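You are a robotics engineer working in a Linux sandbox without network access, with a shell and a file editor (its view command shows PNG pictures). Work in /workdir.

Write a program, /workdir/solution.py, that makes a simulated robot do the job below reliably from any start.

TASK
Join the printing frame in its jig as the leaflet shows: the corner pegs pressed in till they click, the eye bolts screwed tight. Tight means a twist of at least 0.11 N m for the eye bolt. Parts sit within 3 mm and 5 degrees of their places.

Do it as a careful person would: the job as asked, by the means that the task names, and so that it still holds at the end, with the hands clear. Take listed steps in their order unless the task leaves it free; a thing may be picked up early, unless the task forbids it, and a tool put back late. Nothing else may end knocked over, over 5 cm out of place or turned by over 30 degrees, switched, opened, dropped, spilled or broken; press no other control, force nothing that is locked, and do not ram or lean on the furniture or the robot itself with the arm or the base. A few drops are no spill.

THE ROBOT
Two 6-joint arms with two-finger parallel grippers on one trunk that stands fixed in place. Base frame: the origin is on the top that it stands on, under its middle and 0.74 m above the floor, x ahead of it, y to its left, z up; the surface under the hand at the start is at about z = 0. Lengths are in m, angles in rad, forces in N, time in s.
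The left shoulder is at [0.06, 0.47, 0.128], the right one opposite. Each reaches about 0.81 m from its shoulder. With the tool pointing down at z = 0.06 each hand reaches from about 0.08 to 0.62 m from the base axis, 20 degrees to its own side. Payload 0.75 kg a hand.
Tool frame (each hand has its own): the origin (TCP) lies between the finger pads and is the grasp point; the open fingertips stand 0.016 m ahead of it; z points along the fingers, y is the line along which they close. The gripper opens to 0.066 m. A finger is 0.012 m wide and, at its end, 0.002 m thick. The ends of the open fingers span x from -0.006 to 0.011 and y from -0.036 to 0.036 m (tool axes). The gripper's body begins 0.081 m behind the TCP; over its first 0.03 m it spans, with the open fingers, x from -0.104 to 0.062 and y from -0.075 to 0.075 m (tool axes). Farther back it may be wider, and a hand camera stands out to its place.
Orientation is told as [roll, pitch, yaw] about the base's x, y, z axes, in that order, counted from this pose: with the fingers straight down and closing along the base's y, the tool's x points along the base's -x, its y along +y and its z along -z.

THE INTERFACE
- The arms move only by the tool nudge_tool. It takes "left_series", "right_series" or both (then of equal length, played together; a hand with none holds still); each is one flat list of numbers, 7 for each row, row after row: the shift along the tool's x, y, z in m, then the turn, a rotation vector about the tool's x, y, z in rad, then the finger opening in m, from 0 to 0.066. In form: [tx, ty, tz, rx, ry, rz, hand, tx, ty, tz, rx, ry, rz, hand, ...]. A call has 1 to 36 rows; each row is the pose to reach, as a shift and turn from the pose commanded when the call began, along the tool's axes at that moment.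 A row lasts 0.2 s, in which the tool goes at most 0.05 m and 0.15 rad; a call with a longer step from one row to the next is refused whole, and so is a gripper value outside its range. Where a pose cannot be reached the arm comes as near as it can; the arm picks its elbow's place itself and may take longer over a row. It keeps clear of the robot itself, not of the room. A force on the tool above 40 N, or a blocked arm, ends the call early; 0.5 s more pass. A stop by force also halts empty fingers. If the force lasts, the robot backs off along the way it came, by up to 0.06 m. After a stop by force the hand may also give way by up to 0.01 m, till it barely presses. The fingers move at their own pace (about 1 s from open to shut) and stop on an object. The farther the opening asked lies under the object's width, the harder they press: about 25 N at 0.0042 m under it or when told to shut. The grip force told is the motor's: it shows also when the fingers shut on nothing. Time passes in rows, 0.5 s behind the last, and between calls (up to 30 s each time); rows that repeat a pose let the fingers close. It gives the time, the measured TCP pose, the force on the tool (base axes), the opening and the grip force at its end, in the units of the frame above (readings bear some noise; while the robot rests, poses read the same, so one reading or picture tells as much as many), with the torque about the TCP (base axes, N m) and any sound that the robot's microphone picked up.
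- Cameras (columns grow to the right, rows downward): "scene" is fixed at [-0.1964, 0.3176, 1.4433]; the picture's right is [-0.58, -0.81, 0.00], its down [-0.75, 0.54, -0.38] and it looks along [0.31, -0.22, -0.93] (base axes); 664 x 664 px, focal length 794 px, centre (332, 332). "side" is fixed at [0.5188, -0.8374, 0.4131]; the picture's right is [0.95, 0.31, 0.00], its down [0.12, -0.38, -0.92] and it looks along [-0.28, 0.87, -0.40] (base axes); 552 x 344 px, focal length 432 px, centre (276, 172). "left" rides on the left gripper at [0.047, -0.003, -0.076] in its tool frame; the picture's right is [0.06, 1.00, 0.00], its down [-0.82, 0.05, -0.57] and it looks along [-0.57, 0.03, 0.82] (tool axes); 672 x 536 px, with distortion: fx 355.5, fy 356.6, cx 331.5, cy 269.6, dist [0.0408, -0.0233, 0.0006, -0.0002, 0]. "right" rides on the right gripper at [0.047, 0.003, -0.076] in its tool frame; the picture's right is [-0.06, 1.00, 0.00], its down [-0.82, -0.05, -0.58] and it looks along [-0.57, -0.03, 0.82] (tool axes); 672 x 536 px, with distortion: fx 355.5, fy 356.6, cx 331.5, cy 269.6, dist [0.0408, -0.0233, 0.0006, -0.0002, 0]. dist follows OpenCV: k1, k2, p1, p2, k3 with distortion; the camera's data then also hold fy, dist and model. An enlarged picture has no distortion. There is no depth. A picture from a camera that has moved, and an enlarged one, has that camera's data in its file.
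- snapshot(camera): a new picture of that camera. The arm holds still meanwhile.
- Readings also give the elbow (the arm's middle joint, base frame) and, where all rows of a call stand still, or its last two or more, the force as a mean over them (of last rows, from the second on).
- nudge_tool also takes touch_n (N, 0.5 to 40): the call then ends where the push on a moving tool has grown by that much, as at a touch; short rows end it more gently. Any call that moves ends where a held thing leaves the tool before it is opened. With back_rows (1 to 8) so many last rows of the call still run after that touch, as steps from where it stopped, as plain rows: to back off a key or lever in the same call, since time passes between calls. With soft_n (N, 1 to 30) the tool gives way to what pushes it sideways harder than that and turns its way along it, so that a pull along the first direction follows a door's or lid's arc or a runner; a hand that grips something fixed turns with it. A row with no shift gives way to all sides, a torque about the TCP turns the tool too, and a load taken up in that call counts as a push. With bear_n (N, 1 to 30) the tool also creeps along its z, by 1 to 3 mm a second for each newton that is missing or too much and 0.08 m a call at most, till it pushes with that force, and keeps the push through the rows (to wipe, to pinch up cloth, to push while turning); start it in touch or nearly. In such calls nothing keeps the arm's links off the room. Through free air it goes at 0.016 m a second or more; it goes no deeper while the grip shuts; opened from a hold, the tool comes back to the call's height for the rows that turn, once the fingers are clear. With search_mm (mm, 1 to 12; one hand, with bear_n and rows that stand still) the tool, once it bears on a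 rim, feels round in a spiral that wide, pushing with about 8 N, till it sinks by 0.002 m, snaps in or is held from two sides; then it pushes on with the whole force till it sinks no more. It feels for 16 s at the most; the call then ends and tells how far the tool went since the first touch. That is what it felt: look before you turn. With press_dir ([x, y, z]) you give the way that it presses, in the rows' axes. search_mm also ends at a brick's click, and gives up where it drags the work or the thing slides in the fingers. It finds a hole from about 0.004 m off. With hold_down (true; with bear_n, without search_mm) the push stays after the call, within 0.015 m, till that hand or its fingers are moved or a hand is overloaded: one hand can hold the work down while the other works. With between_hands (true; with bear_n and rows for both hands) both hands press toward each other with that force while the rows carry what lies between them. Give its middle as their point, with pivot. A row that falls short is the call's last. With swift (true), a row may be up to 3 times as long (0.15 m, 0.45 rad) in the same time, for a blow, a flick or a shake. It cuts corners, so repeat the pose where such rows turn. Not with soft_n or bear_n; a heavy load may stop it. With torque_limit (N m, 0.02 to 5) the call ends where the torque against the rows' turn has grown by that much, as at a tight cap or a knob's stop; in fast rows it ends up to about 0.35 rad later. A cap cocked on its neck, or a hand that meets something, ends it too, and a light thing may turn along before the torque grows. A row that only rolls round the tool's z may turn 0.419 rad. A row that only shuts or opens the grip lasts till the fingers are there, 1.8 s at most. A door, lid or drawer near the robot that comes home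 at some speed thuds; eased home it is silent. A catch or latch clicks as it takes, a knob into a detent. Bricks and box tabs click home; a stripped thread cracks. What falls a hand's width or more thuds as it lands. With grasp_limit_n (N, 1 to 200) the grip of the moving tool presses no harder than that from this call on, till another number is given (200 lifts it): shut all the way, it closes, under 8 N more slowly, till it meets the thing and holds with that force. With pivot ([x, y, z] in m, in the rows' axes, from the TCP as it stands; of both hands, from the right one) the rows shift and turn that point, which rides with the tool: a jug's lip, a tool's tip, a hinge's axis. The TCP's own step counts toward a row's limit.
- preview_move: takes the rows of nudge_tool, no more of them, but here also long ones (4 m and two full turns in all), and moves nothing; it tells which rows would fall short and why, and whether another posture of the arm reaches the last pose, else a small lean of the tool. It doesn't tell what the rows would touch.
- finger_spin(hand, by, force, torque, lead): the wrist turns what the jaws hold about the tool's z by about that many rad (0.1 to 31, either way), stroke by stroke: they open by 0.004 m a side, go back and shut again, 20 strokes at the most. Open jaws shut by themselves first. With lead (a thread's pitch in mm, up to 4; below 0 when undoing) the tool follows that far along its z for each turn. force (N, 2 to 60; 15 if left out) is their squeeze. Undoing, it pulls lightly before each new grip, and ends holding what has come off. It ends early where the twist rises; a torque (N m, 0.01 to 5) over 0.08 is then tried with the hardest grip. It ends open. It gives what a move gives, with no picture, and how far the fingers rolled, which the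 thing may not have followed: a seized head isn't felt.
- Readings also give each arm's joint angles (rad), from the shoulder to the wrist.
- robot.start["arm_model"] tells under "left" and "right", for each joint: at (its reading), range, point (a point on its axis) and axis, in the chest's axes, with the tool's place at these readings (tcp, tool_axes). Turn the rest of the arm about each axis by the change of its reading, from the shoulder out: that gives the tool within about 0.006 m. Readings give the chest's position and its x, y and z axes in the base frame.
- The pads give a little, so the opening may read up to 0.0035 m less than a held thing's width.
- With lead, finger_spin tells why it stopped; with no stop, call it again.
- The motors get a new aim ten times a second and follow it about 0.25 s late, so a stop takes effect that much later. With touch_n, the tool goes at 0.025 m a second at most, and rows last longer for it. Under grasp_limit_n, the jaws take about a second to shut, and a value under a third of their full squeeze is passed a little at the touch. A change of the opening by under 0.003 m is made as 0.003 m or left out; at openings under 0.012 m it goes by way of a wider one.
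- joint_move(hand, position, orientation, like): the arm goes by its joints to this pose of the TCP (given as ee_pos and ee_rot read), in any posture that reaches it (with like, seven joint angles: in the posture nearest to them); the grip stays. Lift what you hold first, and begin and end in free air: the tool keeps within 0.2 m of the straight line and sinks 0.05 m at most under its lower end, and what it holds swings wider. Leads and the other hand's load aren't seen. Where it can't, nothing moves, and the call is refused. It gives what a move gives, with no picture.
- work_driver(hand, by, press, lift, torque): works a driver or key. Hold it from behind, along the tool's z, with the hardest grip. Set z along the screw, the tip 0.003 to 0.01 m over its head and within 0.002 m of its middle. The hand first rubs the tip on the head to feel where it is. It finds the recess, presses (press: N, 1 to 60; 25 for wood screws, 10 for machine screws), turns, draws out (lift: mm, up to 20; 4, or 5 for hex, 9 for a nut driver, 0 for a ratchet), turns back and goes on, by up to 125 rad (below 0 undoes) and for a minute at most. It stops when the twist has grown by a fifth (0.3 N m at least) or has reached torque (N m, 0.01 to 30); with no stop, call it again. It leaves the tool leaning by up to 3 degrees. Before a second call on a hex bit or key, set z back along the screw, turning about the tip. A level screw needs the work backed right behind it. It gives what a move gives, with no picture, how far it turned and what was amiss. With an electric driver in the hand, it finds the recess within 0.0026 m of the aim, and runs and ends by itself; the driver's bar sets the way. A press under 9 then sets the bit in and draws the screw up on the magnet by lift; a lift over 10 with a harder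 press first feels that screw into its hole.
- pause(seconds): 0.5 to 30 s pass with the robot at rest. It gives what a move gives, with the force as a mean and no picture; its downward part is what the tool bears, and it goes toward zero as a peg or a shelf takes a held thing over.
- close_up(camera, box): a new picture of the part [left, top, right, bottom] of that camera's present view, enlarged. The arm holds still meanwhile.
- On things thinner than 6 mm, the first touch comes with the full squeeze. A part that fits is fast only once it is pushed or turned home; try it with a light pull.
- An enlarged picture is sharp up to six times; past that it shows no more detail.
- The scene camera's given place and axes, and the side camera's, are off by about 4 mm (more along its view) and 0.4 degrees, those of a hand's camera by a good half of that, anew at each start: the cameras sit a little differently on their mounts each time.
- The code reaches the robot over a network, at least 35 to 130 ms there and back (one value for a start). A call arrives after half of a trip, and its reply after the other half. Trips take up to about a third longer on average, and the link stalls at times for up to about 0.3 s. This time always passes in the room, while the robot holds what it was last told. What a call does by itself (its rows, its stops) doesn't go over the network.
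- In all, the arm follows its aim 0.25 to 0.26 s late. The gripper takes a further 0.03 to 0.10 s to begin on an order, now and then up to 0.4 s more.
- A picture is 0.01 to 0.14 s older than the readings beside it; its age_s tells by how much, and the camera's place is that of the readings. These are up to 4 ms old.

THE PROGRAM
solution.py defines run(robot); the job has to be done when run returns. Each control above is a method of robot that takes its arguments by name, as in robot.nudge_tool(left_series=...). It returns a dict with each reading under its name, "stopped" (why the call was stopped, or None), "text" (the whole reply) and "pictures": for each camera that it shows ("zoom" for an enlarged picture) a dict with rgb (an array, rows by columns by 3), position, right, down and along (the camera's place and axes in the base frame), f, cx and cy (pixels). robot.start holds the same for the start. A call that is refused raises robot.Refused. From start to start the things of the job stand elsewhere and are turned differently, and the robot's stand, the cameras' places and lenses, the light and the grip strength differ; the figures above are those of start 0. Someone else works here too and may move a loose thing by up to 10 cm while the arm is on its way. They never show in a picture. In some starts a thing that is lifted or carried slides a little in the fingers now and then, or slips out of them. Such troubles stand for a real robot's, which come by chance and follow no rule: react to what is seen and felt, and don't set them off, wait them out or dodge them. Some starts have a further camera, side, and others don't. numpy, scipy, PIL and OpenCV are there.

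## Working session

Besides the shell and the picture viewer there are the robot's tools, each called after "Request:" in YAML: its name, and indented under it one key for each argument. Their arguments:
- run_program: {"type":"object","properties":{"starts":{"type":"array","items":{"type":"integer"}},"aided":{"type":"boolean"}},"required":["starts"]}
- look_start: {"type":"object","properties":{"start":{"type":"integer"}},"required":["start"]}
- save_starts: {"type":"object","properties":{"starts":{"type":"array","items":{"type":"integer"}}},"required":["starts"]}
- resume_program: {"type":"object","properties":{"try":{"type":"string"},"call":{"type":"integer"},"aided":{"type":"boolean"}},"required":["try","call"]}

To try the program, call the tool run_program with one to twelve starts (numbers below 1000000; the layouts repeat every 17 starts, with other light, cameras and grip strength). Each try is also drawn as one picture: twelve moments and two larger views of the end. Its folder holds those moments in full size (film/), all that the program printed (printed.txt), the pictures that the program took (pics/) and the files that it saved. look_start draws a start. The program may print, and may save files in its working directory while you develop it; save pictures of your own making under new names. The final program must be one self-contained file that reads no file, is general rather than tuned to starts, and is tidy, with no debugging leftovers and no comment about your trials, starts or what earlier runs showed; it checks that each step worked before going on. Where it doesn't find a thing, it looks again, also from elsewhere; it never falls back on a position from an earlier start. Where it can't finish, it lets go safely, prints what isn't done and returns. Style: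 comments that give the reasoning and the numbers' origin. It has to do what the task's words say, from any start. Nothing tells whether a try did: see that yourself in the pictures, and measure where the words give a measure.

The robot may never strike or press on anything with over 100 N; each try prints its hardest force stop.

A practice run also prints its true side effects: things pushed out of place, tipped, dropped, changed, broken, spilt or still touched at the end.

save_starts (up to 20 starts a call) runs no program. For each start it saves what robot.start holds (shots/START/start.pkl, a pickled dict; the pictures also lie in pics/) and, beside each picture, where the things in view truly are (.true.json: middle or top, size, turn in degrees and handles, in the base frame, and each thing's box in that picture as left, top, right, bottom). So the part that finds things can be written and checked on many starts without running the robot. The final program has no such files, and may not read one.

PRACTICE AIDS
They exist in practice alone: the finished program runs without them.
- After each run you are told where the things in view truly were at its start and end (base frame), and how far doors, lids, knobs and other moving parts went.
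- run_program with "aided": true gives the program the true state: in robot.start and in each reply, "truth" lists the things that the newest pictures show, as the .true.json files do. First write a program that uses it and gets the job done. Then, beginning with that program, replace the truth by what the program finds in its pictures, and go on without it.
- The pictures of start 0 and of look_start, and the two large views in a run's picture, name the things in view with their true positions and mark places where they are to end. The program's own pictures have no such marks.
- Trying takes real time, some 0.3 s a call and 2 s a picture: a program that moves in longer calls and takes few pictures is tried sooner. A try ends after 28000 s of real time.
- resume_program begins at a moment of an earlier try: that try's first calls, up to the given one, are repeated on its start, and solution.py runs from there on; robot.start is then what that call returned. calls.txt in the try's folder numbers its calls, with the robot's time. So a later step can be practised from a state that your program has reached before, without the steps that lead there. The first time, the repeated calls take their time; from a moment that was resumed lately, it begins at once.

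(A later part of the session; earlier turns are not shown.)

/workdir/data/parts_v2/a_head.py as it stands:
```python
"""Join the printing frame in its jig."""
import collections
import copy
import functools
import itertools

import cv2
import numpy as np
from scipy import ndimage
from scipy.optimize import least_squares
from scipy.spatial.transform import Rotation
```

Request:
run_program:
  starts: [4,20,24,25,26,30,33,34]
  aided: true

```text
start 4: the program ran to its end; ended at 2546 s after 1588 calls; force stops 0; side effects: none; picture: runs/038_start4/film.png
truly, at the start (base frame, m): pale long bar middle [0.187, 0.095, 0.012], turned -172.0 degrees; dark long bar middle [0.52, 0.189, 0.012], turned -6.0 degrees; short bar middle [0.173, -0.294, 0.012], turned -142.0 degrees; short bar middle [0.449, -0.357, 0.012], turned 1.0 degrees; corner peg middle [0.392, -0.327, 0.008], turned 67.0 degrees; corner peg middle [0.218, -0.477, 0.008], turned 169.0 degrees; corner peg middle [0.27, -0.571, 0.008], turned -106.0 degrees; corner peg middle [0.311, -0.323, 0.008], turned -45.0 degrees; eye bolt middle [0.433, 0.277, 0.007], turned -131.0 degrees; eye bolt middle [0.428, 0.061, 0.011], turned 0.0 degrees; peg holder middle [0.331, -0.504, 0.015], turned -92.0 degrees; eye bolt holder middle [0.335, 0.27, 0.012], turned -90.0 degrees; frame leaflet middle [0.611, -0.183, 0.133], turned -90.0 degrees
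truly, at the end (base frame, m): pale long bar middle [0.26, -0.099, 0.024], turned 90.0 degrees; dark long bar middle [0.41, -0.099, 0.024], turned -90.0 degrees; short bar middle [0.336, 0.005, 0.024], turned -90.0 degrees; short bar middle [0.334, -0.205, 0.024], turned -90.0 degrees; corner peg middle [0.411, 0.006, 0.032], turned -178.0 degrees; corner peg middle [0.41, -0.204, 0.031], turned 40.0 degrees; corner peg middle [0.259, -0.204, 0.031], turned 136.0 degrees; corner peg middle [0.26, 0.006, 0.031], turned 154.0 degrees; eye bolt middle [0.41, -0.149, 0.046], turned -135.0 degrees; eye bolt middle [0.411, -0.049, 0.046], turned 15.0 degrees; peg holder middle [0.332, -0.504, 0.015], turned -92.0 degrees; eye bolt holder middle [0.335, 0.27, 0.012], turned -90.0 degrees; frame leaflet middle [0.611, -0.183, 0.133], turned -90.0 degrees; lid middle [0.67, -0.71, 0.081], turned -80.0 degrees
Setback: a pale bar has slipped from the fingers.
Setback: a pale bar has slipped from the fingers.
Setback: a pale bar isn't where it was.
Setback: a pale bar has slipped from the fingers.
Setback: a short bar has slipped from the fingers.
Setback: a peg has slipped from the fingers.
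Setback: a peg has slipped from the fingers.
Setback: a peg had to be drawn into the open.
Setback: the right arm refuses a move: it found no way there; nothing moved.
Setback: a peg had to be drawn into the open.
Setback: a bolt has slipped from the fingers.
Setback: a bolt has slipped from the fingers.
The frame is joined.
calls [1501] cpu 384

start 20: the program ran to its end; ended at 2168 s after 1337 calls; force stops 0; side effects: none; picture: runs/038_start20/film.png
truly, at the start (base frame, m): pale long bar middle [0.318, 0.215, 0.012], turned -1.0 degrees; dark long bar middle [0.335, 0.292, 0.012], turned 11.0 degrees; short bar middle [0.101, -0.287, 0.012], turned 79.0 degrees; short bar middle [0.47, -0.274, 0.012], turned 81.0 degrees; corner peg middle [0.381, -0.179, 0.008], turned -150.0 degrees; corner peg middle [0.299, -0.182, 0.008], turned -80.0 degrees; corner peg middle [0.333, -0.433, 0.008], turned -125.0 degrees; corner peg middle [0.427, -0.464, 0.008], turned -17.0 degrees; eye bolt middle [0.279, 0.158, 0.009], turned 54.0 degrees; eye bolt middle [0.349, -0.026, 0.019], turned -2.0 degrees; peg holder middle [0.335, -0.37, 0.015], turned -90.0 degrees; frame leaflet middle [0.589, 0.02, 0.133], turned -91.0 degrees; eye bolt holder middle [0.335, 0.37, 0.012], turned -90.0 degrees
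truly, at the end (base frame, m): pale long bar middle [0.259, -0.001, 0.024], turned -90.0 degrees; dark long bar middle [0.41, -0.001, 0.024], turned -91.0 degrees; short bar middle [0.101, -0.287, 0.012], turned 79.0 degrees; short bar middle [0.33, 0.205, 0.012], turned -105.0 degrees; corner peg middle [0.381, -0.179, 0.008], turned -150.0 degrees; corner peg middle [0.299, -0.182, 0.008], turned -80.0 degrees; corner peg middle [0.333, -0.433, 0.008], turned -125.0 degrees; corner peg middle [0.427, -0.464, 0.008], turned -17.0 degrees; eye bolt middle [0.277, 0.158, 0.009], turned 63.0 degrees; eye bolt middle [0.349, -0.026, 0.019], turned -2.0 degrees; peg holder middle [0.335, -0.37, 0.015], turned -90.0 degrees; eye bolt holder middle [0.335, 0.37, 0.012], turned -90.0 degrees; lid middle [0.67, -0.61, 0.081], turned -80.0 degrees; empty brown ink tub middle [0.67, -0.61, 0.041], turned -80.0 degrees
Setback: a dark bar has slipped from the fingers.
Setback: a pale bar has slipped from the fingers.
Setback: a pale bar is missing.
Setback: a pale bar is missing.
Setback: a pale bar has slipped from the fingers.
Setback: a short bar has slipped from the fingers.
Setback: a short bar won't go into the jig.
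Setback: a short bar won't go into the jig.
Setback: a short bar won't go into the jig.
Setback: a short bar won't go into the jig.
Setback: a short bar won't go into the jig.
Setback: a short bar won't go into the jig.
Setback: a short bar won't go into the jig.
Not done: left short bar, right short bar, far left peg, near left peg, far right peg, near right peg, left eye bolt, right eye bolt.
calls [1337] cpu 660

start 24: the program ran to its end; ended at 1552 s after 1088 calls; force stops 0; side effects: none; picture: runs/038_start24/film.png
truly, at the start (base frame, m): pale long bar middle [0.225, 0.202, 0.012], turned 171.0 degrees; dark long bar middle [0.226, 0.29, 0.012], turned 170.0 degrees; short bar middle [0.134, -0.146, 0.012], turned 82.0 degrees; short bar middle [0.232, -0.254, 0.012], turned -65.0 degrees; corner peg middle [0.481, -0.197, 0.008], turned -38.0 degrees; corner peg middle [0.396, -0.324, 0.008], turned -56.0 degrees; corner peg middle [0.355, -0.452, 0.008], turned 134.0 degrees; corner peg middle [0.444, -0.312, 0.008], turned -167.0 degrees; eye bolt middle [0.411, 0.03, 0.019], turned 16.0 degrees; eye bolt middle [0.44, 0.434, 0.007], turned -57.0 degrees; frame leaflet middle [0.585, 0.102, 0.133], turned -84.0 degrees; peg holder middle [0.335, -0.37, 0.015], turned -90.0 degrees; eye bolt holder middle [0.335, 0.37, 0.012], turned -90.0 degrees
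truly, at the end (base frame, m): pale long bar middle [0.26, 0.001, 0.024], turned 90.0 degrees; dark long bar middle [0.41, 0.0, 0.024], turned 89.0 degrees; short bar middle [0.335, 0.105, 0.024], turned -90.0 degrees; short bar middle [0.334, -0.105, 0.024], turned -90.0 degrees; corner peg middle [0.411, 0.105, 0.031], turned -142.0 degrees; corner peg middle [0.26, 0.106, 0.031], turned 31.0 degrees; corner peg middle [0.259, -0.104, 0.032], turned -61.0 degrees; corner peg middle [0.408, -0.105, 0.031], turned 96.0 degrees; eye bolt middle [0.41, 0.05, 0.046], turned -180.0 degrees; eye bolt middle [0.409, -0.05, 0.046], turned -1.0 degrees; peg holder middle [0.335, -0.37, 0.015], turned -90.0 degrees; eye bolt holder middle [0.335, 0.37, 0.012], turned -90.0 degrees; lid middle [0.67, -0.61, 0.081], turned -80.0 degrees; empty brown ink tub middle [0.67, -0.61, 0.041], turned -80.0 degrees
Setback: a bolt has slipped from the fingers.
Setback: a short bar has slipped from the fingers.
Setback: a peg has slipped from the fingers.
Setback: a peg has slipped from the fingers.
Setback: a bolt has slipped from the fingers.
The frame is joined.
calls [1065] cpu 132

start 25: the program ran to its end; ended at 839 s after 393 calls; force stops 0; side effects: none; picture: runs/038_start25/film.png
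truly, at the start (base frame, m): pale long bar middle [0.319, 0.221, 0.012], turned 4.0 degrees; dark long bar middle [0.364, 0.291, 0.012], turned -1.0 degrees; short bar middle [0.127, -0.168, 0.012], turned -127.0 degrees; short bar middle [0.439, -0.258, 0.012], turned -110.0 degrees; corner peg middle [0.496, -0.138, 0.008], turned 36.0 degrees; corner peg middle [0.203, -0.346, 0.008], turned 95.0 degrees; corner peg middle [0.406, -0.381, 0.008], turned 40.0 degrees; corner peg middle [0.422, -0.466, 0.008], turned -100.0 degrees; eye bolt middle [0.334, 0.1, 0.019], turned 86.0 degrees; eye bolt middle [0.4, 0.444, 0.007], turned 32.0 degrees; peg holder middle [0.39, -0.346, 0.015], turned -89.0 degrees; frame leaflet middle [0.634, 0.058, 0.133], turned -93.0 degrees; eye bolt holder middle [0.335, 0.37, 0.012], turned -90.0 degrees
truly, at the end (base frame, m): pale long bar middle [0.317, 0.238, 0.012], turned 4.0 degrees; dark long bar middle [0.373, 0.041, 0.027], turned 102.0 degrees; short bar middle [0.127, -0.168, 0.012], turned -127.0 degrees; short bar middle [0.439, -0.258, 0.012], turned -110.0 degrees; corner peg middle [0.496, -0.138, 0.008], turned 36.0 degrees; corner peg middle [0.203, -0.346, 0.008], turned 95.0 degrees; corner peg middle [0.406, -0.381, 0.008], turned 40.0 degrees; corner peg middle [0.422, -0.466, 0.008], turned -100.0 degrees; eye bolt middle [0.298, 0.113, 0.019], turned 79.0 degrees; eye bolt middle [0.4, 0.444, 0.007], turned 32.0 degrees; eye bolt holder middle [0.335, 0.37, 0.012], turned -90.0 degrees; peg holder middle [0.39, -0.346, 0.015], turned -89.0 degrees; lid middle [0.67, -0.61, 0.081], turned -80.0 degrees; empty brown ink tub middle [0.67, -0.61, 0.041], turned -80.0 degrees
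Setback: a dark bar has slipped from the fingers.
Setback: the fingers missed a dark bar.
Setback: the fingers missed a dark bar.
Setback: a dark bar has slipped from the fingers.
Setback: a dark bar had to be drawn into the open.
Setback: a dark bar has slipped from the fingers.
Setback: a dark bar has slipped from the fingers.
Setback: a dark bar has slipped from the fingers.
Not done: dark long bar, pale long bar, left short bar, right short bar, far left peg, near left peg, far right peg, near right peg, left eye bolt, right eye bolt.
calls [393] cpu 270

start 26: the program ran to its end; ended at 1744 s after 1270 calls; force stops 0; side effects: none; picture: runs/038_start26/film.png
truly, at the start (base frame, m): pale long bar middle [0.118, 0.153, 0.012], turned -6.0 degrees; dark long bar middle [0.307, 0.26, 0.012], turned 0.0 degrees; short bar middle [0.508, -0.348, 0.012], turned 36.0 degrees; short bar middle [0.221, -0.297, 0.012], turned 169.0 degrees; corner peg middle [0.118, -0.206, 0.008], turned -72.0 degrees; corner peg middle [0.159, -0.35, 0.008], turned -136.0 degrees; corner peg middle [0.359, -0.28, 0.008], turned 0.0 degrees; corner peg middle [0.392, -0.504, 0.008], turned -31.0 degrees; eye bolt middle [0.173, 0.364, 0.007], turned -78.0 degrees; eye bolt middle [0.423, 0.048, 0.007], turned -52.0 degrees; frame leaflet middle [0.576, 0.049, 0.133], turned -94.0 degrees; peg holder middle [0.285, -0.42, 0.015], turned -90.0 degrees; eye bolt holder middle [0.285, 0.32, 0.012], turned -90.0 degrees
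truly, at the end (base frame, m): pale long bar middle [0.209, -0.05, 0.024], turned 90.0 degrees; dark long bar middle [0.359, -0.051, 0.024], turned 90.0 degrees; short bar middle [0.284, -0.155, 0.024], turned 90.0 degrees; short bar middle [0.285, 0.055, 0.024], turned -90.0 degrees; corner peg middle [0.209, 0.055, 0.031], turned -142.0 degrees; corner peg middle [0.358, -0.156, 0.031], turned -171.0 degrees; corner peg middle [0.36, 0.054, 0.031], turned -153.0 degrees; corner peg middle [0.209, -0.155, 0.031], turned 141.0 degrees; eye bolt middle [0.359, -0.101, 0.046], turned 14.0 degrees; eye bolt middle [0.36, -0.001, 0.046], turned -135.0 degrees; peg holder middle [0.285, -0.42, 0.015], turned -90.0 degrees; eye bolt holder middle [0.285, 0.32, 0.012], turned -90.0 degrees; lid middle [0.62, -0.66, 0.081], turned -80.0 degrees; empty brown ink tub middle [0.62, -0.66, 0.041], turned -80.0 degrees
Setback: a short bar has slipped from the fingers.
Setback: a peg has slipped from the fingers.
Setback: a peg has slipped from the fingers.
Setback: a bolt has slipped from the fingers.
Setback: a bolt has slipped from the fingers.
The frame is joined.
calls [1166] cpu 175

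start 30: the program ran to its end; ended at 2483 s after 1602 calls; force stops 0; side effects: none; picture: runs/038_start30/film.png
truly, at the start (base frame, m): pale long bar middle [0.184, 0.238, 0.012], turned -2.0 degrees; dark long bar middle [0.328, 0.33, 0.012], turned -6.0 degrees; short bar middle [0.385, -0.416, 0.012], turned 97.0 degrees; short bar middle [0.484, -0.225, 0.012], turned -92.0 degrees; corner peg middle [0.227, -0.243, 0.008], turned -31.0 degrees; corner peg middle [0.156, -0.327, 0.008], turned -94.0 degrees; corner peg middle [0.271, -0.267, 0.008], turned 18.0 degrees; corner peg middle [0.279, -0.196, 0.008], turned -91.0 degrees; eye bolt middle [0.38, 0.211, 0.007], turned -75.0 degrees; eye bolt middle [0.229, 0.152, 0.019], turned -111.0 degrees; frame leaflet middle [0.559, 0.04, 0.133], turned -92.0 degrees; peg holder middle [0.285, -0.32, 0.015], turned -90.0 degrees; lid middle [0.62, -0.56, 0.081], turned -80.0 degrees; empty brown ink tub middle [0.62, -0.56, 0.041], turned -80.0 degrees; eye bolt holder middle [0.285, 0.42, 0.012], turned -90.0 degrees
truly, at the end (base frame, m): pale long bar middle [0.209, 0.05, 0.024], turned -90.0 degrees; dark long bar middle [0.359, 0.049, 0.024], turned 90.0 degrees; short bar middle [0.284, -0.056, 0.024], turned 90.0 degrees; short bar middle [0.284, 0.154, 0.024], turned -90.0 degrees; corner peg middle [0.359, 0.154, 0.031], turned -119.0 degrees; corner peg middle [0.359, -0.056, 0.031], turned 123.0 degrees; corner peg middle [0.209, 0.155, 0.031], turned -67.0 degrees; corner peg middle [0.209, -0.055, 0.031], turned -28.0 degrees; eye bolt middle [0.359, 0.099, 0.046], turned -1.0 degrees; eye bolt middle [0.359, -0.001, 0.046], turned 76.0 degrees; eye bolt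 holder middle [0.285, 0.42, 0.012], turned -90.0 degrees; peg holder middle [0.285, -0.32, 0.015], turned -90.0 degrees; lid middle [0.62, -0.56, 0.081], turned -80.0 degrees; empty brown ink tub middle [0.62, -0.56, 0.041], turned -80.0 degrees
Setback: a bolt has slipped from the fingers.
Setback: a pale bar has slipped from the fingers.
Setback: a short bar has slipped from the fingers.
Setback: a peg has slipped from the fingers.
Setback: a peg has slipped from the fingers.
Setback: a peg isn't where it was.
Setback: a peg isn't where it was.
Setback: a peg isn't where it was.
Setback: a peg isn't where it was.
Setback: a peg isn't where it was.
Setback: a peg isn't where it was.
Setback: a peg isn't where it was.
Setback: a peg is missing.
Setback: a bolt has slipped from the fingers.
The frame is joined.
calls [1567] cpu 250

start 33: the program ran to its end; ended at 1768 s after 1290 calls; force stops 0; side effects: none; picture: runs/038_start33/film.png
truly, at the start (base frame, m): pale long bar middle [0.309, 0.363, 0.012], turned 0.0 degrees; dark long bar middle [0.465, 0.433, 0.012], turned 175.0 degrees; short bar middle [0.262, -0.097, 0.012], turned -90.0 degrees; short bar middle [0.123, -0.297, 0.012], turned 95.0 degrees; corner peg middle [0.421, -0.204, 0.008], turned 85.0 degrees; corner peg middle [0.241, -0.275, 0.008], turned -114.0 degrees; corner peg middle [0.435, 0.032, 0.008], turned 153.0 degrees; corner peg middle [0.362, -0.303, 0.008], turned 88.0 degrees; eye bolt middle [0.387, 0.566, 0.007], turned 39.0 degrees; eye bolt middle [0.348, 0.195, 0.019], turned 149.0 degrees; peg holder middle [0.285, -0.22, 0.015], turned -90.0 degrees; frame leaflet middle [0.601, 0.168, 0.133], turned -90.0 degrees; eye bolt holder middle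 [0.285, 0.52, 0.012], turned -90.0 degrees
truly, at the end (base frame, m): pale long bar middle [0.21, 0.151, 0.024], turned 90.0 degrees; dark long bar middle [0.36, 0.151, 0.024], turned -91.0 degrees; short bar middle [0.285, 0.256, 0.024], turned -90.0 degrees; short bar middle [0.284, 0.046, 0.024], turned 90.0 degrees; corner peg middle [0.21, 0.256, 0.032], turned -114.0 degrees; corner peg middle [0.359, 0.046, 0.031], turned 169.0 degrees; corner peg middle [0.361, 0.256, 0.031], turned -9.0 degrees; corner peg middle [0.209, 0.046, 0.031], turned -157.0 degrees; eye bolt middle [0.359, 0.101, 0.046], turned 135.0 degrees; eye bolt middle [0.36, 0.201, 0.046], turned 163.0 degrees; eye bolt holder middle [0.285, 0.52, 0.012], turned -90.0 degrees; lid middle [0.62, -0.46, 0.081], turned -80.0 degrees; peg holder middle [0.285, -0.22, 0.015], turned -90.0 degrees; empty brown ink tub middle [0.62, -0.46, 0.041], turned -80.0 degrees; frame leaflet middle [0.601, 0.168, 0.133], turned -90.0 degrees
Setback: a peg has slipped from the fingers.
Setback: a peg has slipped from the fingers.
Setback: a peg had to be drawn into the open.
Setback: a bolt has slipped from the fingers.
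Setback: a bolt has slipped from the fingers.
The frame is joined.
calls [1176] cpu 190

start 34: the program ran to its end; ended at 1096 s after 935 calls; force stops 1, the hardest at 48 N; side effects: none; picture: runs/038_start34/film.png
truly, at the start (base frame, m): pale long bar middle [0.223, 0.27, 0.012], turned 6.0 degrees; dark long bar middle [0.315, 0.394, 0.012], turned 0.0 degrees; short bar middle [0.297, -0.387, 0.012], turned -95.0 degrees; short bar middle [0.297, -0.127, 0.012], turned 55.0 degrees; corner peg middle [0.407, -0.278, 0.008], turned -36.0 degrees; corner peg middle [0.414, -0.03, 0.008], turned 23.0 degrees; corner peg middle [0.13, -0.183, 0.008], turned -117.0 degrees; corner peg middle [0.302, -0.218, 0.008], turned 6.0 degrees; eye bolt middle [0.268, 0.337, 0.007], turned -46.0 degrees; peg holder middle [0.285, -0.27, 0.015], turned -90.0 degrees; frame leaflet middle [0.574, 0.197, 0.133], turned -84.0 degrees; eye bolt holder middle [0.251, 0.482, 0.012], turned -68.0 degrees
truly, at the end (base frame, m): pale long bar middle [0.209, 0.101, 0.024], turned -90.0 degrees; dark long bar middle [0.36, 0.101, 0.024], turned 90.0 degrees; short bar middle [0.284, -0.004, 0.024], turned 90.0 degrees; short bar middle [0.285, 0.206, 0.024], turned 90.0 degrees; corner peg middle [0.407, -0.278, 0.008], turned -36.0 degrees; corner peg middle [0.36, 0.206, 0.031], turned 172.0 degrees; corner peg middle [0.206, 0.346, 0.008], turned -79.0 degrees; corner peg middle [0.302, -0.218, 0.008], turned 6.0 degrees; eye bolt middle [0.325, 0.518, 0.007], turned -46.0 degrees; eye bolt middle [0.266, 0.33, 0.007], turned -61.0 degrees; eye bolt holder middle [0.25, 0.484, 0.012], turned -70.0 degrees; frame leaflet middle [0.574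, 0.197, 0.133], turned -84.0 degrees
Setback: a dark bar has slipped from the fingers.
Setback: a dark bar has slipped from the fingers.
Setback: a dark bar isn't where it was.
Setback: a dark bar has slipped from the fingers.
Setback: a dark bar has slipped from the fingers.
Setback: a dark bar isn't where it was.
Setback: a dark bar has slipped from the fingers.
Setback: a peg has slipped from the fingers.
Setback: the left arm was stopped: stopped in row 15 (left hand): the force on the tool passed its limit at 48 N (the readings are from after the stop) (hand on the other arm); the commanded pose is now the measured one.
Setback: the right arm refuses a move: it found no way there; nothing moved.
Setback: the right arm refuses a move: it found no way there; nothing moved.
Setback: the right arm refuses a move: it found no way there; nothing moved.
Setback: the right arm refuses a move: it found no way there; nothing moved.
Setback: the right arm refuses a move: it found no way there; nothing moved.
Setback: the right arm refuses a move: it found no way there; nothing moved.
Setback: the right arm refuses a move: it found no way there; nothing moved.
Setback: the left arm refuses a move: it found no way there; nothing moved.
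Not done: near left peg, far right peg, near right peg, left eye bolt, right eye bolt.
calls [653] cpu 243
```

```bash
cd /workdir; ls dev dev/parts 2>/dev/null; wc -l dev/parts/* 2>/dev/null; cat dev/build.py; cat dev/x_drop.py; cat dev/x_job.py
```

```text
dev:
__pycache__
build.py
ck.py
ds.py
e2.py
e_tmp.py
ed.py
kin0.py
lg
lib.py
ll
mkset.py
mont.py
parts
pc.py
pv.py
py
sb
spy.py
surv0.py
t_b2.py
t_bolt.py
t_cache.py
t_clear.py
t_close.py
t_dims.py
t_find.py
t_fing.py
t_fing2.py
t_glint.py
t_ins.py
t_joint.py
t_joint2.py
t_joint3.py
t_joint4.py
t_level.py
t_loc.py
t_map.py
t_mod.py
t_plan.py
t_screw.py
t_set.py
t_small.py
t_stiff.py
t_tmp.py
t_v.py
tools.py
vs.py
vt.py
x_bars.py
x_dith.py
x_drop.py
x_id.py
x_job.py
x_self.py

dev/parts:
a_head.py
b_geom.py
c_vision.py
d_shapes.py
e_find.py
f_locate.py
g_room.py
h_arm.py
i_look.py
j_plan.py
k_handle.py
l_job.py
    13 dev/parts/a_head.py
   123 dev/parts/b_geom.py
   183 dev/parts/c_vision.py
   553 dev/parts/d_shapes.py
   175 dev/parts/e_find.py
    88 dev/parts/f_locate.py
   170 dev/parts/g_room.py
   324 dev/parts/h_arm.py
   118 dev/parts/i_look.py
   189 dev/parts/j_plan.py
   246 dev/parts/k_handle.py
   333 dev/parts/l_job.py
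  2515 total
import glob,sys
src=''.join(open(f).read() for f in sorted(glob.glob('/workdir/dev/parts/*.py')))
src=src.rstrip('\n')+'\n'
open('/workdir/dev/lib.py','w').write(src)
if len(sys.argv)>1:
    extra=open(sys.argv[1]).read() if sys.argv[1]!='final' else ''
    open('/workdir/solution.py','w').write(src+extra)


_run=run
def run(robot):
    import sys,traceback,glob,time;sys.path.insert(0,'/workdir/dev');import spy
    st=spy.install(globals(),robot)
    rng=np.random.default_rng(int(time.time()*1000)%100000);drops=collections.Counter();f0=Arm.follow
    def follow(s,path):
        k=s.held and (s.held.kind if s.held.kind in SMALL else 'bar')
        if k and drops[k]<dict(bar=4,peg=2,bolt=2)[k] and rng.random()<.5 and not any(f.name=='put_aside' for f in traceback.extract_stack()):
            drops[k]+=1;f0(s,path[:max(1,int(len(path)*rng.uniform(.15,1)))]);spy.log('DROP',s.held.kind,s.hand[:3,3]*1e3)
            s.grip(OPEN);s.grip(0)
            if s.held: raise Setback('dropped')
        f0(s,path)
    Arm.follow=follow
    try:
        if robot.start['clock']>1:
            f=min(glob.glob('/workdir/runs/*/ck_*.pkl'),key=lambda f:abs(float(f.split('ck_')[1][:-4])-spy.key(robot.start)));print(f,spy.key(robot.start))
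            job,todo=spy.load(globals(),robot,f)
            J=globals()['Job'];globals()['Job']=lambda r:job;spy.STATE['Job']=J
            if todo[0]=='work': spy.STATE['skip']=1
        _run(robot)
    except Exception as e:
        spy.log(traceback.format_exc());print('END',repr(e))
    print('calls',st['calls'],'cpu %.0f'%time.process_time())


_run=run
def run(robot):
    import sys,traceback,glob,time;sys.path.insert(0,'/workdir/dev');import spy
    st=spy.install(globals(),robot)
    try:
        if robot.start['clock']>1:
            f=min(glob.glob('/workdir/runs/*/ck_*.pkl'),key=lambda f:abs(float(f.split('ck_')[1][:-4])-spy.key(robot.start)));print(f,spy.key(robot.start))
            job,todo=spy.load(globals(),robot,f)
            J=globals()['Job'];globals()['Job']=lambda r:job;spy.STATE['Job']=J
            if todo[0]=='work': spy.STATE['skip']=1
        _run(robot)
    except Exception as e:
        spy.log(traceback.format_exc());print('END',repr(e))
    print('calls',st['calls'],'cpu %.0f'%time.process_time())
```

```bash
cd /workdir/dev; cat parts/a_head.py parts/b_geom.py parts/g_room.py
```

```text
"""Join the printing frame in its jig."""
import collections
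import contextlib
import copy
import functools
import itertools

import cv2
import numpy as np
from scipy import ndimage
from scipy.optimize import linprog
from scipy.spatial.transform import Rotation


# ---------------------------------------------------------------- poses and kinematics

X, Y, Z = np.eye(3)
DOWN = np.diag([-1.0, 1.0, -1.0])  # the tool's axes at roll = pitch = yaw = 0
inv, norm, rad = np.linalg.inv, np.linalg.norm, np.radians


def unit(v):
    return v / np.maximum(norm(v, axis=-1, keepdims=True), 1e-12)


def wrap(angle, period=2 * np.pi):
    return (angle + period / 2) % period - period / 2


def turn(vector):
    return cv2.Rodrigues(np.asarray(vector, float))[0]


def rotvec(R):
    return Rotation.from_matrix(R[:3, :3]).as_rotvec()


def pose(R=np.eye(3), p=(0, 0, 0)):
    T = np.eye(4)
    T[:3, :3], T[:3, 3] = R, p
    return T


def shift(p):
    return pose(p=p)


def flat(x, y, z, yaw):
    return pose(turn(Z * yaw), (x, y, z))


def heading(v):
    return np.arctan2(v[1], v[0])


def between(a, b):
    return np.arctan2(norm(np.cross(a, b)), np.dot(a, b))


def swing(a, b):
    """The shortest turn that takes direction a to direction b."""
    return turn(unit(np.cross(a, b)) * between(a, b))


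def carry(T, points):
    return np.asarray(points) @ T[:3, :3].T + T[:3, 3]


def nudged(T, step):
    """T shifted by step[:3] and turned about its own origin by step[3:], in the outer axes."""
    return pose(turn(step[3:]) @ T[:3, :3], T[:3, 3] + step[:3])


def gap(A, B):
    """The step for which nudged(A, step) is B."""
    return np.r_[B[:3, 3] - A[:3, 3], rotvec(B[:3, :3] @ A[:3, :3].T)]


class Chain:
    """One arm's kinematics: waist, shoulder, elbow, then a roll-pitch-roll wrist.

    Lengths and ranges come from robot.start["arm_model"]. Its third joint is a dummy, and the
    left arm counts its three rolling joints the other way round; here both arms count alike.
    """
    REAL = [0, 1, 3, 4, 5, 6]

    def __init__(self, model, chest):
        points = np.array(model["point"])[self.REAL] + chest
        mirror = np.sign(model["axis"][0][2])
        self.sign = np.array([mirror, 1, 1, mirror, 1, mirror])
        q = self.joints(model["at"])
        self.low, self.high = np.array(model["range"])[self.REAL].T
        self.shoulder = points[1]
        self.upper = (turn(Z * q[0]) @ turn(Y * q[1])).T @ (points[2] - points[1]) * (1, 0, 1)
        self.fore = norm(points[4] - points[2])
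        self.hand = norm(np.add(model["tcp"], chest) - points[4])

    def joints(self, reading):
        return np.array(reading)[self.REAL] * self.sign

    def frames(self, q):
        """The tool's pose, a point on each joint's axis, and the axes."""
        waist = turn(Z * q[0])
        elbow = self.shoulder + waist @ turn(Y * q[1]) @ self.upper
        fore = waist @ turn(Y * (q[1] + q[2] - np.pi / 2)) @ turn(X * q[3])
        wrist = elbow + fore[:, 0] * self.fore
        R = fore @ turn(Y * q[4]) @ turn(X * q[5]) @ turn(Y * np.pi / 2)
        points = np.array([self.shoulder, self.shoulder, elbow, wrist, wrist, wrist])
        axes = np.array([Z, waist[:, 1], waist[:, 1], fore[:, 0], fore[:, 1], R[:, 2]])
        return pose(R, wrist + R[:, 2] * self.hand), points, axes

    def tool(self, q):
        return self.frames(q)[0]

    def solve(self, T, near=None):
        """Joint angles for the tool pose T (elbow up), or None if it is too far away.

        With near, the wrist's angles are those next to it, even beyond a joint's range.
        """
        wrist = T[:3, 3] - T[:3, 2] * self.hand - self.shoulder
        out, far, upper = np.hypot(*wrist[:2]), norm(wrist), norm(self.upper)
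        cosine = (upper ** 2 + far ** 2 - self.fore ** 2) / (2 * upper * far)
        if abs(cosine) > 1:
            return None
        lean = np.arctan2(out, wrist[2]) - np.arccos(cosine)
        shoulder = lean - np.arctan2(self.upper[0], self.upper[2])
        pitch = np.arctan2(out - upper * np.sin(lean), wrist[2] - upper * np.cos(lean))
        fore = turn(Z * heading(wrist)) @ turn(Y * (pitch - np.pi / 2))
        M = fore.T @ T[:3, :3] @ turn(-Y * np.pi / 2)
        q = np.array([heading(wrist), shoulder, pitch - shoulder, np.arctan2(M[1, 0], -M[2, 0]),
                      np.arccos(np.clip(M[0, 0], -1, 1)), np.arctan2(M[0, 1], M[0, 2])])
        return q if near is None else near + wrap(q - near)

    def margin(self, q):
        return min((q - self.low).min(), (self.high - q).min())



# ---------------------------------------------------------------- what is known of the room

class Setback(Exception):
    """A step didn't work; it may be tried again."""


class Room:
    def __init__(self, shoulders):
        self.jig = self.ground = None
        self.things, self.refuted = [], []
        self.tried = []  # poses at which a hand has gripped or looked; a new try takes another
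        self.stands = [Thing("stand", shift(shoulder * (1, 1, 0))) for shoulder in shoulders]
        self.fixed = self.stands + [Thing("mast", pose(turn(-Y * rad(14))))]
        self.low, self.high = np.full(2, -np.inf), np.full(2, np.inf)

    def of_kind(self, *kinds):
        return [thing for thing in self.things if thing.kind in kinds]

    def lacking(self):
        return collections.Counter(STOCK) - collections.Counter(thing.kind for thing in self.things)

    def tries(self, H):
        """How often a hand has been at that pose before."""
        return sum(norm(gap(H, T) / np.repeat([0.008, 0.25], 3)) < 1 for T in self.tried
                   if abs(H[0, 3] - T[0, 3]) < 0.008)

    def bodies(self, above=0.0, things=None):
        """Convex parts of everything, or of these things, as far as they rise above that height.
        The jig's board counts as ground."""
        bodies = [body for t in ([self.jig] + self.fixed + self.things if things is None else things)
                  for body in t.bodies()[t is self.jig:]]
        return [np.maximum(body, (-9, -9, above)) for body in bodies if body[:, 2].max() > above]

    def sight(self, view, thing):
        """The view with what may stand in front of the thing blanked out."""
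        points = thing.points[::3]
        steps = np.geomspace(0.004, norm(view.eye - thing.middle), 30)[:, None]
        rays = points + steps[..., None] * unit(view.eye - points)
        others = [t for t in [self.jig] + self.fixed + self.things
                  if t is not thing and (t.distance(rays) < 0.004 + 0.1 * steps).any()]
        return view.without(self.bodies(thing.middle[2] + 0.002, others), 1)

    def chart(self, plan):
        """Learn the fixed things from a plan of the whole bench."""
        tones = Tones(plan)
        self.jig, leaflet = find_jig(tones), find_leaflet(tones)
        if self.jig is None or leaflet is None:
            raise Setback("the jig or the leaflet isn't to be seen")
        # The camera's told height may be 1 % off; the jig's size shows by how much. Its eased
        # edges make it look 2 mm farther away than it is.
        depth = np.r_[unit(plan.eye - self.jig.middle) * 0.03, 0, 0, 0]
        T = self.jig.shape.fit(self.jig.T, [plan], np.c_[np.diag(LEVEL), depth])[0]
        plan.T = shift(-Z * (T[2, 3] + 0.002)) @ plan.T
        self.jig.T = self.jig.shape.fit(shift(-Z * T[2, 3]) @ T, [plan], LEVEL)[0]
        self.fixed.append(leaflet)
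        self.ground = Ground(plan, self.jig)

    def finish_chart(self):
        """Whatever else is big is clutter, such as the ink tub."""
        plan = self.ground.plan
        tones, self.ground.plan = Tones(plan), plan.without(self.bodies(), 4)
        # The walls aren't mapped, so the arms stay over the ground that the job's things cover.
        corners = np.vstack(self.bodies(things=self.things + [self.jig]))[:, :2]
        fixed = np.vstack(self.bodies())[:, :2]
        self.low = np.minimum(corners.min(0) - 0.12, fixed.min(0))
        self.high = np.maximum(corners.max(0) + (0.03, 0.12), fixed.max(0) - 0.01)
        for pixel in tones.blobs(self.foreign(tones) & (tones.wood | tones.white), 0.0005, 0.03)[0]:
            spot = plan.on_plane(pixel, 0.07) * (1, 1, 0)
            if spot[0] > 0.3:
                self.fixed.append(Thing("clutter", shift(spot)))

    def foreign(self, tones):
        """Pixels on and near what is neither bench nor known, and is wider than any part (4 cm)."""
        known = tones.plan.covered(self.bodies() + self.jig.bodies(), 8)
        core = ndimage.distance_transform_edt(~tones.green & ~known) > tones.pixels(0.023)
        return ndimage.distance_transform_edt(~core) < tones.pixels(0.028)

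    def relief(self, points, also=()):
        """The height of what lies under or over each of the points, small parts aside."""
        levels = np.arange(0.001, 0.062, 0.002)
        columns = np.multiply(points, (1, 1, 0))[..., None, :] + np.outer(levels, Z)
        inside = np.any([t.distance(columns) < 0 for t in [self.jig, *self.things, *also] if t.kind not in SMALL], 0)
        return (inside * (levels + 0.001)).max(-1)

    def settled(self, shape, T):
        """The level pose T of a bar, let down and tipped till its middle is as low as it can get."""
        grid = ground_grid((-1, -1), (1.01, 1.01), 0.1, -1).reshape(-1, 3) * (0.95, 0.85, 1)
        points = carry(T, np.vstack([block.middle + grid * block.half for block in shape.solids]))
        levers = np.c_[np.ones(len(points)), (points - T[:3, 3])[:, :2]]
        up, a, b = linprog(X, -levers, points[:, 2] - self.relief(points), bounds=(-0.7, 0.7)).x
        return pose(swing(Z, (-a, -b, 1)) @ T[:3, :3], T[:3, 3] + Z * up)

    def find_fallen(self, tones, kind):
        """A bar that lies askew or on its side: a strip of wood that nothing known accounts for."""
        plan, shape = tones.plan, SHAPES[kind]
        board = plan.covered(self.jig.bodies()[:1], 3) & (plan.hidden == 0)
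        # On the jig's board, which is wood as well, it shows as a change since the first plan.
        pixels = ground_grid((0, 0), plan.hidden.shape[::-1], 1)[..., :2]
        before, mapped = self.ground.plan.look_at(plan.on_plane(pixels, BOARD))
        change = blur(np.log((plan.rgb + 8.0) / (before + 8)), 2)
        change = norm(change - np.median(change[mapped & (plan.hidden == 0)], 0), axis=-1)
        field = np.where(tones.wood & ~(board & mapped & (change < 0.25)), 1, -1)
        field *= plan.without(self.bodies(), 2).hidden == 0
        T, share = match_stencil(plan, field, 0.02, lambda p: (np.abs(p) < shape.corners.max(0) + (0, -0.001, 1)).all(-1))
        fits = []
        for (axes, face), odds in zip(shape.faces, (1, 0.9, 0.8, 0.9) if share > 0.25 else ()):
            for along, aside in itertools.product(np.arange(-3, 4) * 0.005, np.arange(-2, 3) * 0.004):
                start = T @ shift((along, aside, 0))
                pixel = plan.project(start[:3, 3] + 0.02 * Z)
                for _ in range(2):  # it has to stay where it is seen, however high it lies
                    middle = carry(self.settled(face, start), face.middle)
                    start = shift(plan.on_plane(pixel, middle[2]) - middle) @ start
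                found, merit, _ = face.fit(self.settled(face, start), [plan], shape.slack(True))
                fits.append((found @ inv(axes), merit * odds))
        return [Thing(kind, *fit) for fit in fits if fit[1] > 0.85]

    def find_small(self, tones):
        """The pegs and bolts that are lacking, with doubtful ones."""
        plan, wanted, found = tones.plan, self.lacking(), []
        taken = plan.covered(self.bodies(things=self.of_kind(*SMALL)), 2) | self.foreign(tones)
        spots = small_spots(tones, (plan.hidden == 0) & ~taken)
        for askew, kind in itertools.product((False, True), SMALL):
            shape = SHAPES[kind]
            height = shape.HEAD_HEIGHT + 0.005 * askew
            for pixel in spots[kind][:wanted[kind] + 3]:
                # Going down the line of sight, its head lies where it first comes near a top.
                ray = plan.on_plane(pixel, np.array([[TOP], [0.03], [BAR], [BOARD], [0]]) + height)
                head = ray[(self.relief(ray) > ray[:, 2] - height - 0.001).argmax()]
                sure = [t for t in found if t.merit > 1]
                if sum(t.kind == kind for t in sure) < wanted[kind] and all(t.distance(head) > 0.008 for t in sure):
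                    near = Thing(kind, shape.lying(head, 0))
                    T, merit, _ = shape.find([self.sight(plan, near)], near.T, askew)
                    found.append(Thing(kind, T, merit - 0.08 * askew))
        return found

    def spot(self, plan):
        """Look in a plan for the things that are lacking."""
        tones, known = Tones(plan.without(self.bodies(things=self.fixed), 1)), list(self.things)
        self.adopt(find_wood(tones, self.ground.height, [kind for kind in self.lacking() if kind not in SMALL]))
        for kind in self.lacking().elements():
            if kind not in SMALL:
                self.adopt(self.find_fallen(tones, kind))
        if any(kind in SMALL for kind in self.lacking()):
            self.adopt(self.find_small(tones))
        for thing in self.things[len(known):]:
            thing.views = [self.sight(plan, thing)]

    def adopt(self, finds):
        """Take the best finds for the lacking things. One counts for less where a closer look
        has shown nothing before."""
        def worth(thing):
            return thing.merit - 0.2 * sum(t.kind == thing.kind and t.overlaps(thing) for t in self.refuted)

        for thing in sorted(finds, key=worth, reverse=True):
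            if self.lacking()[thing.kind] and worth(thing) > 0.5 and not any(map(thing.overlaps, self.things)):
                self.things.append(thing)

    def clearance(self, balls, but=(), floor=0.0):
        """The least gap between balls (rows of x, y, z, radius) and anything in the room."""
        points, radii = balls[:, :3], balls[:, 3]
        gaps = [points[:, 2] - floor, (self.high - points[:, :2]).min(1) + 0.02,
                (points[:, :2] - self.low).min(1) + 0.02]
        least = min((g - radii).min() for g in gaps)
        for thing in self.fixed + self.things + [self.jig]:
            near = norm(points - thing.middle, axis=1) - radii < thing.shape.radius + least
            if near.any() and thing not in but:
                least = min(least, (thing.distance(points[near]) - radii[near]).min())
        return least
```

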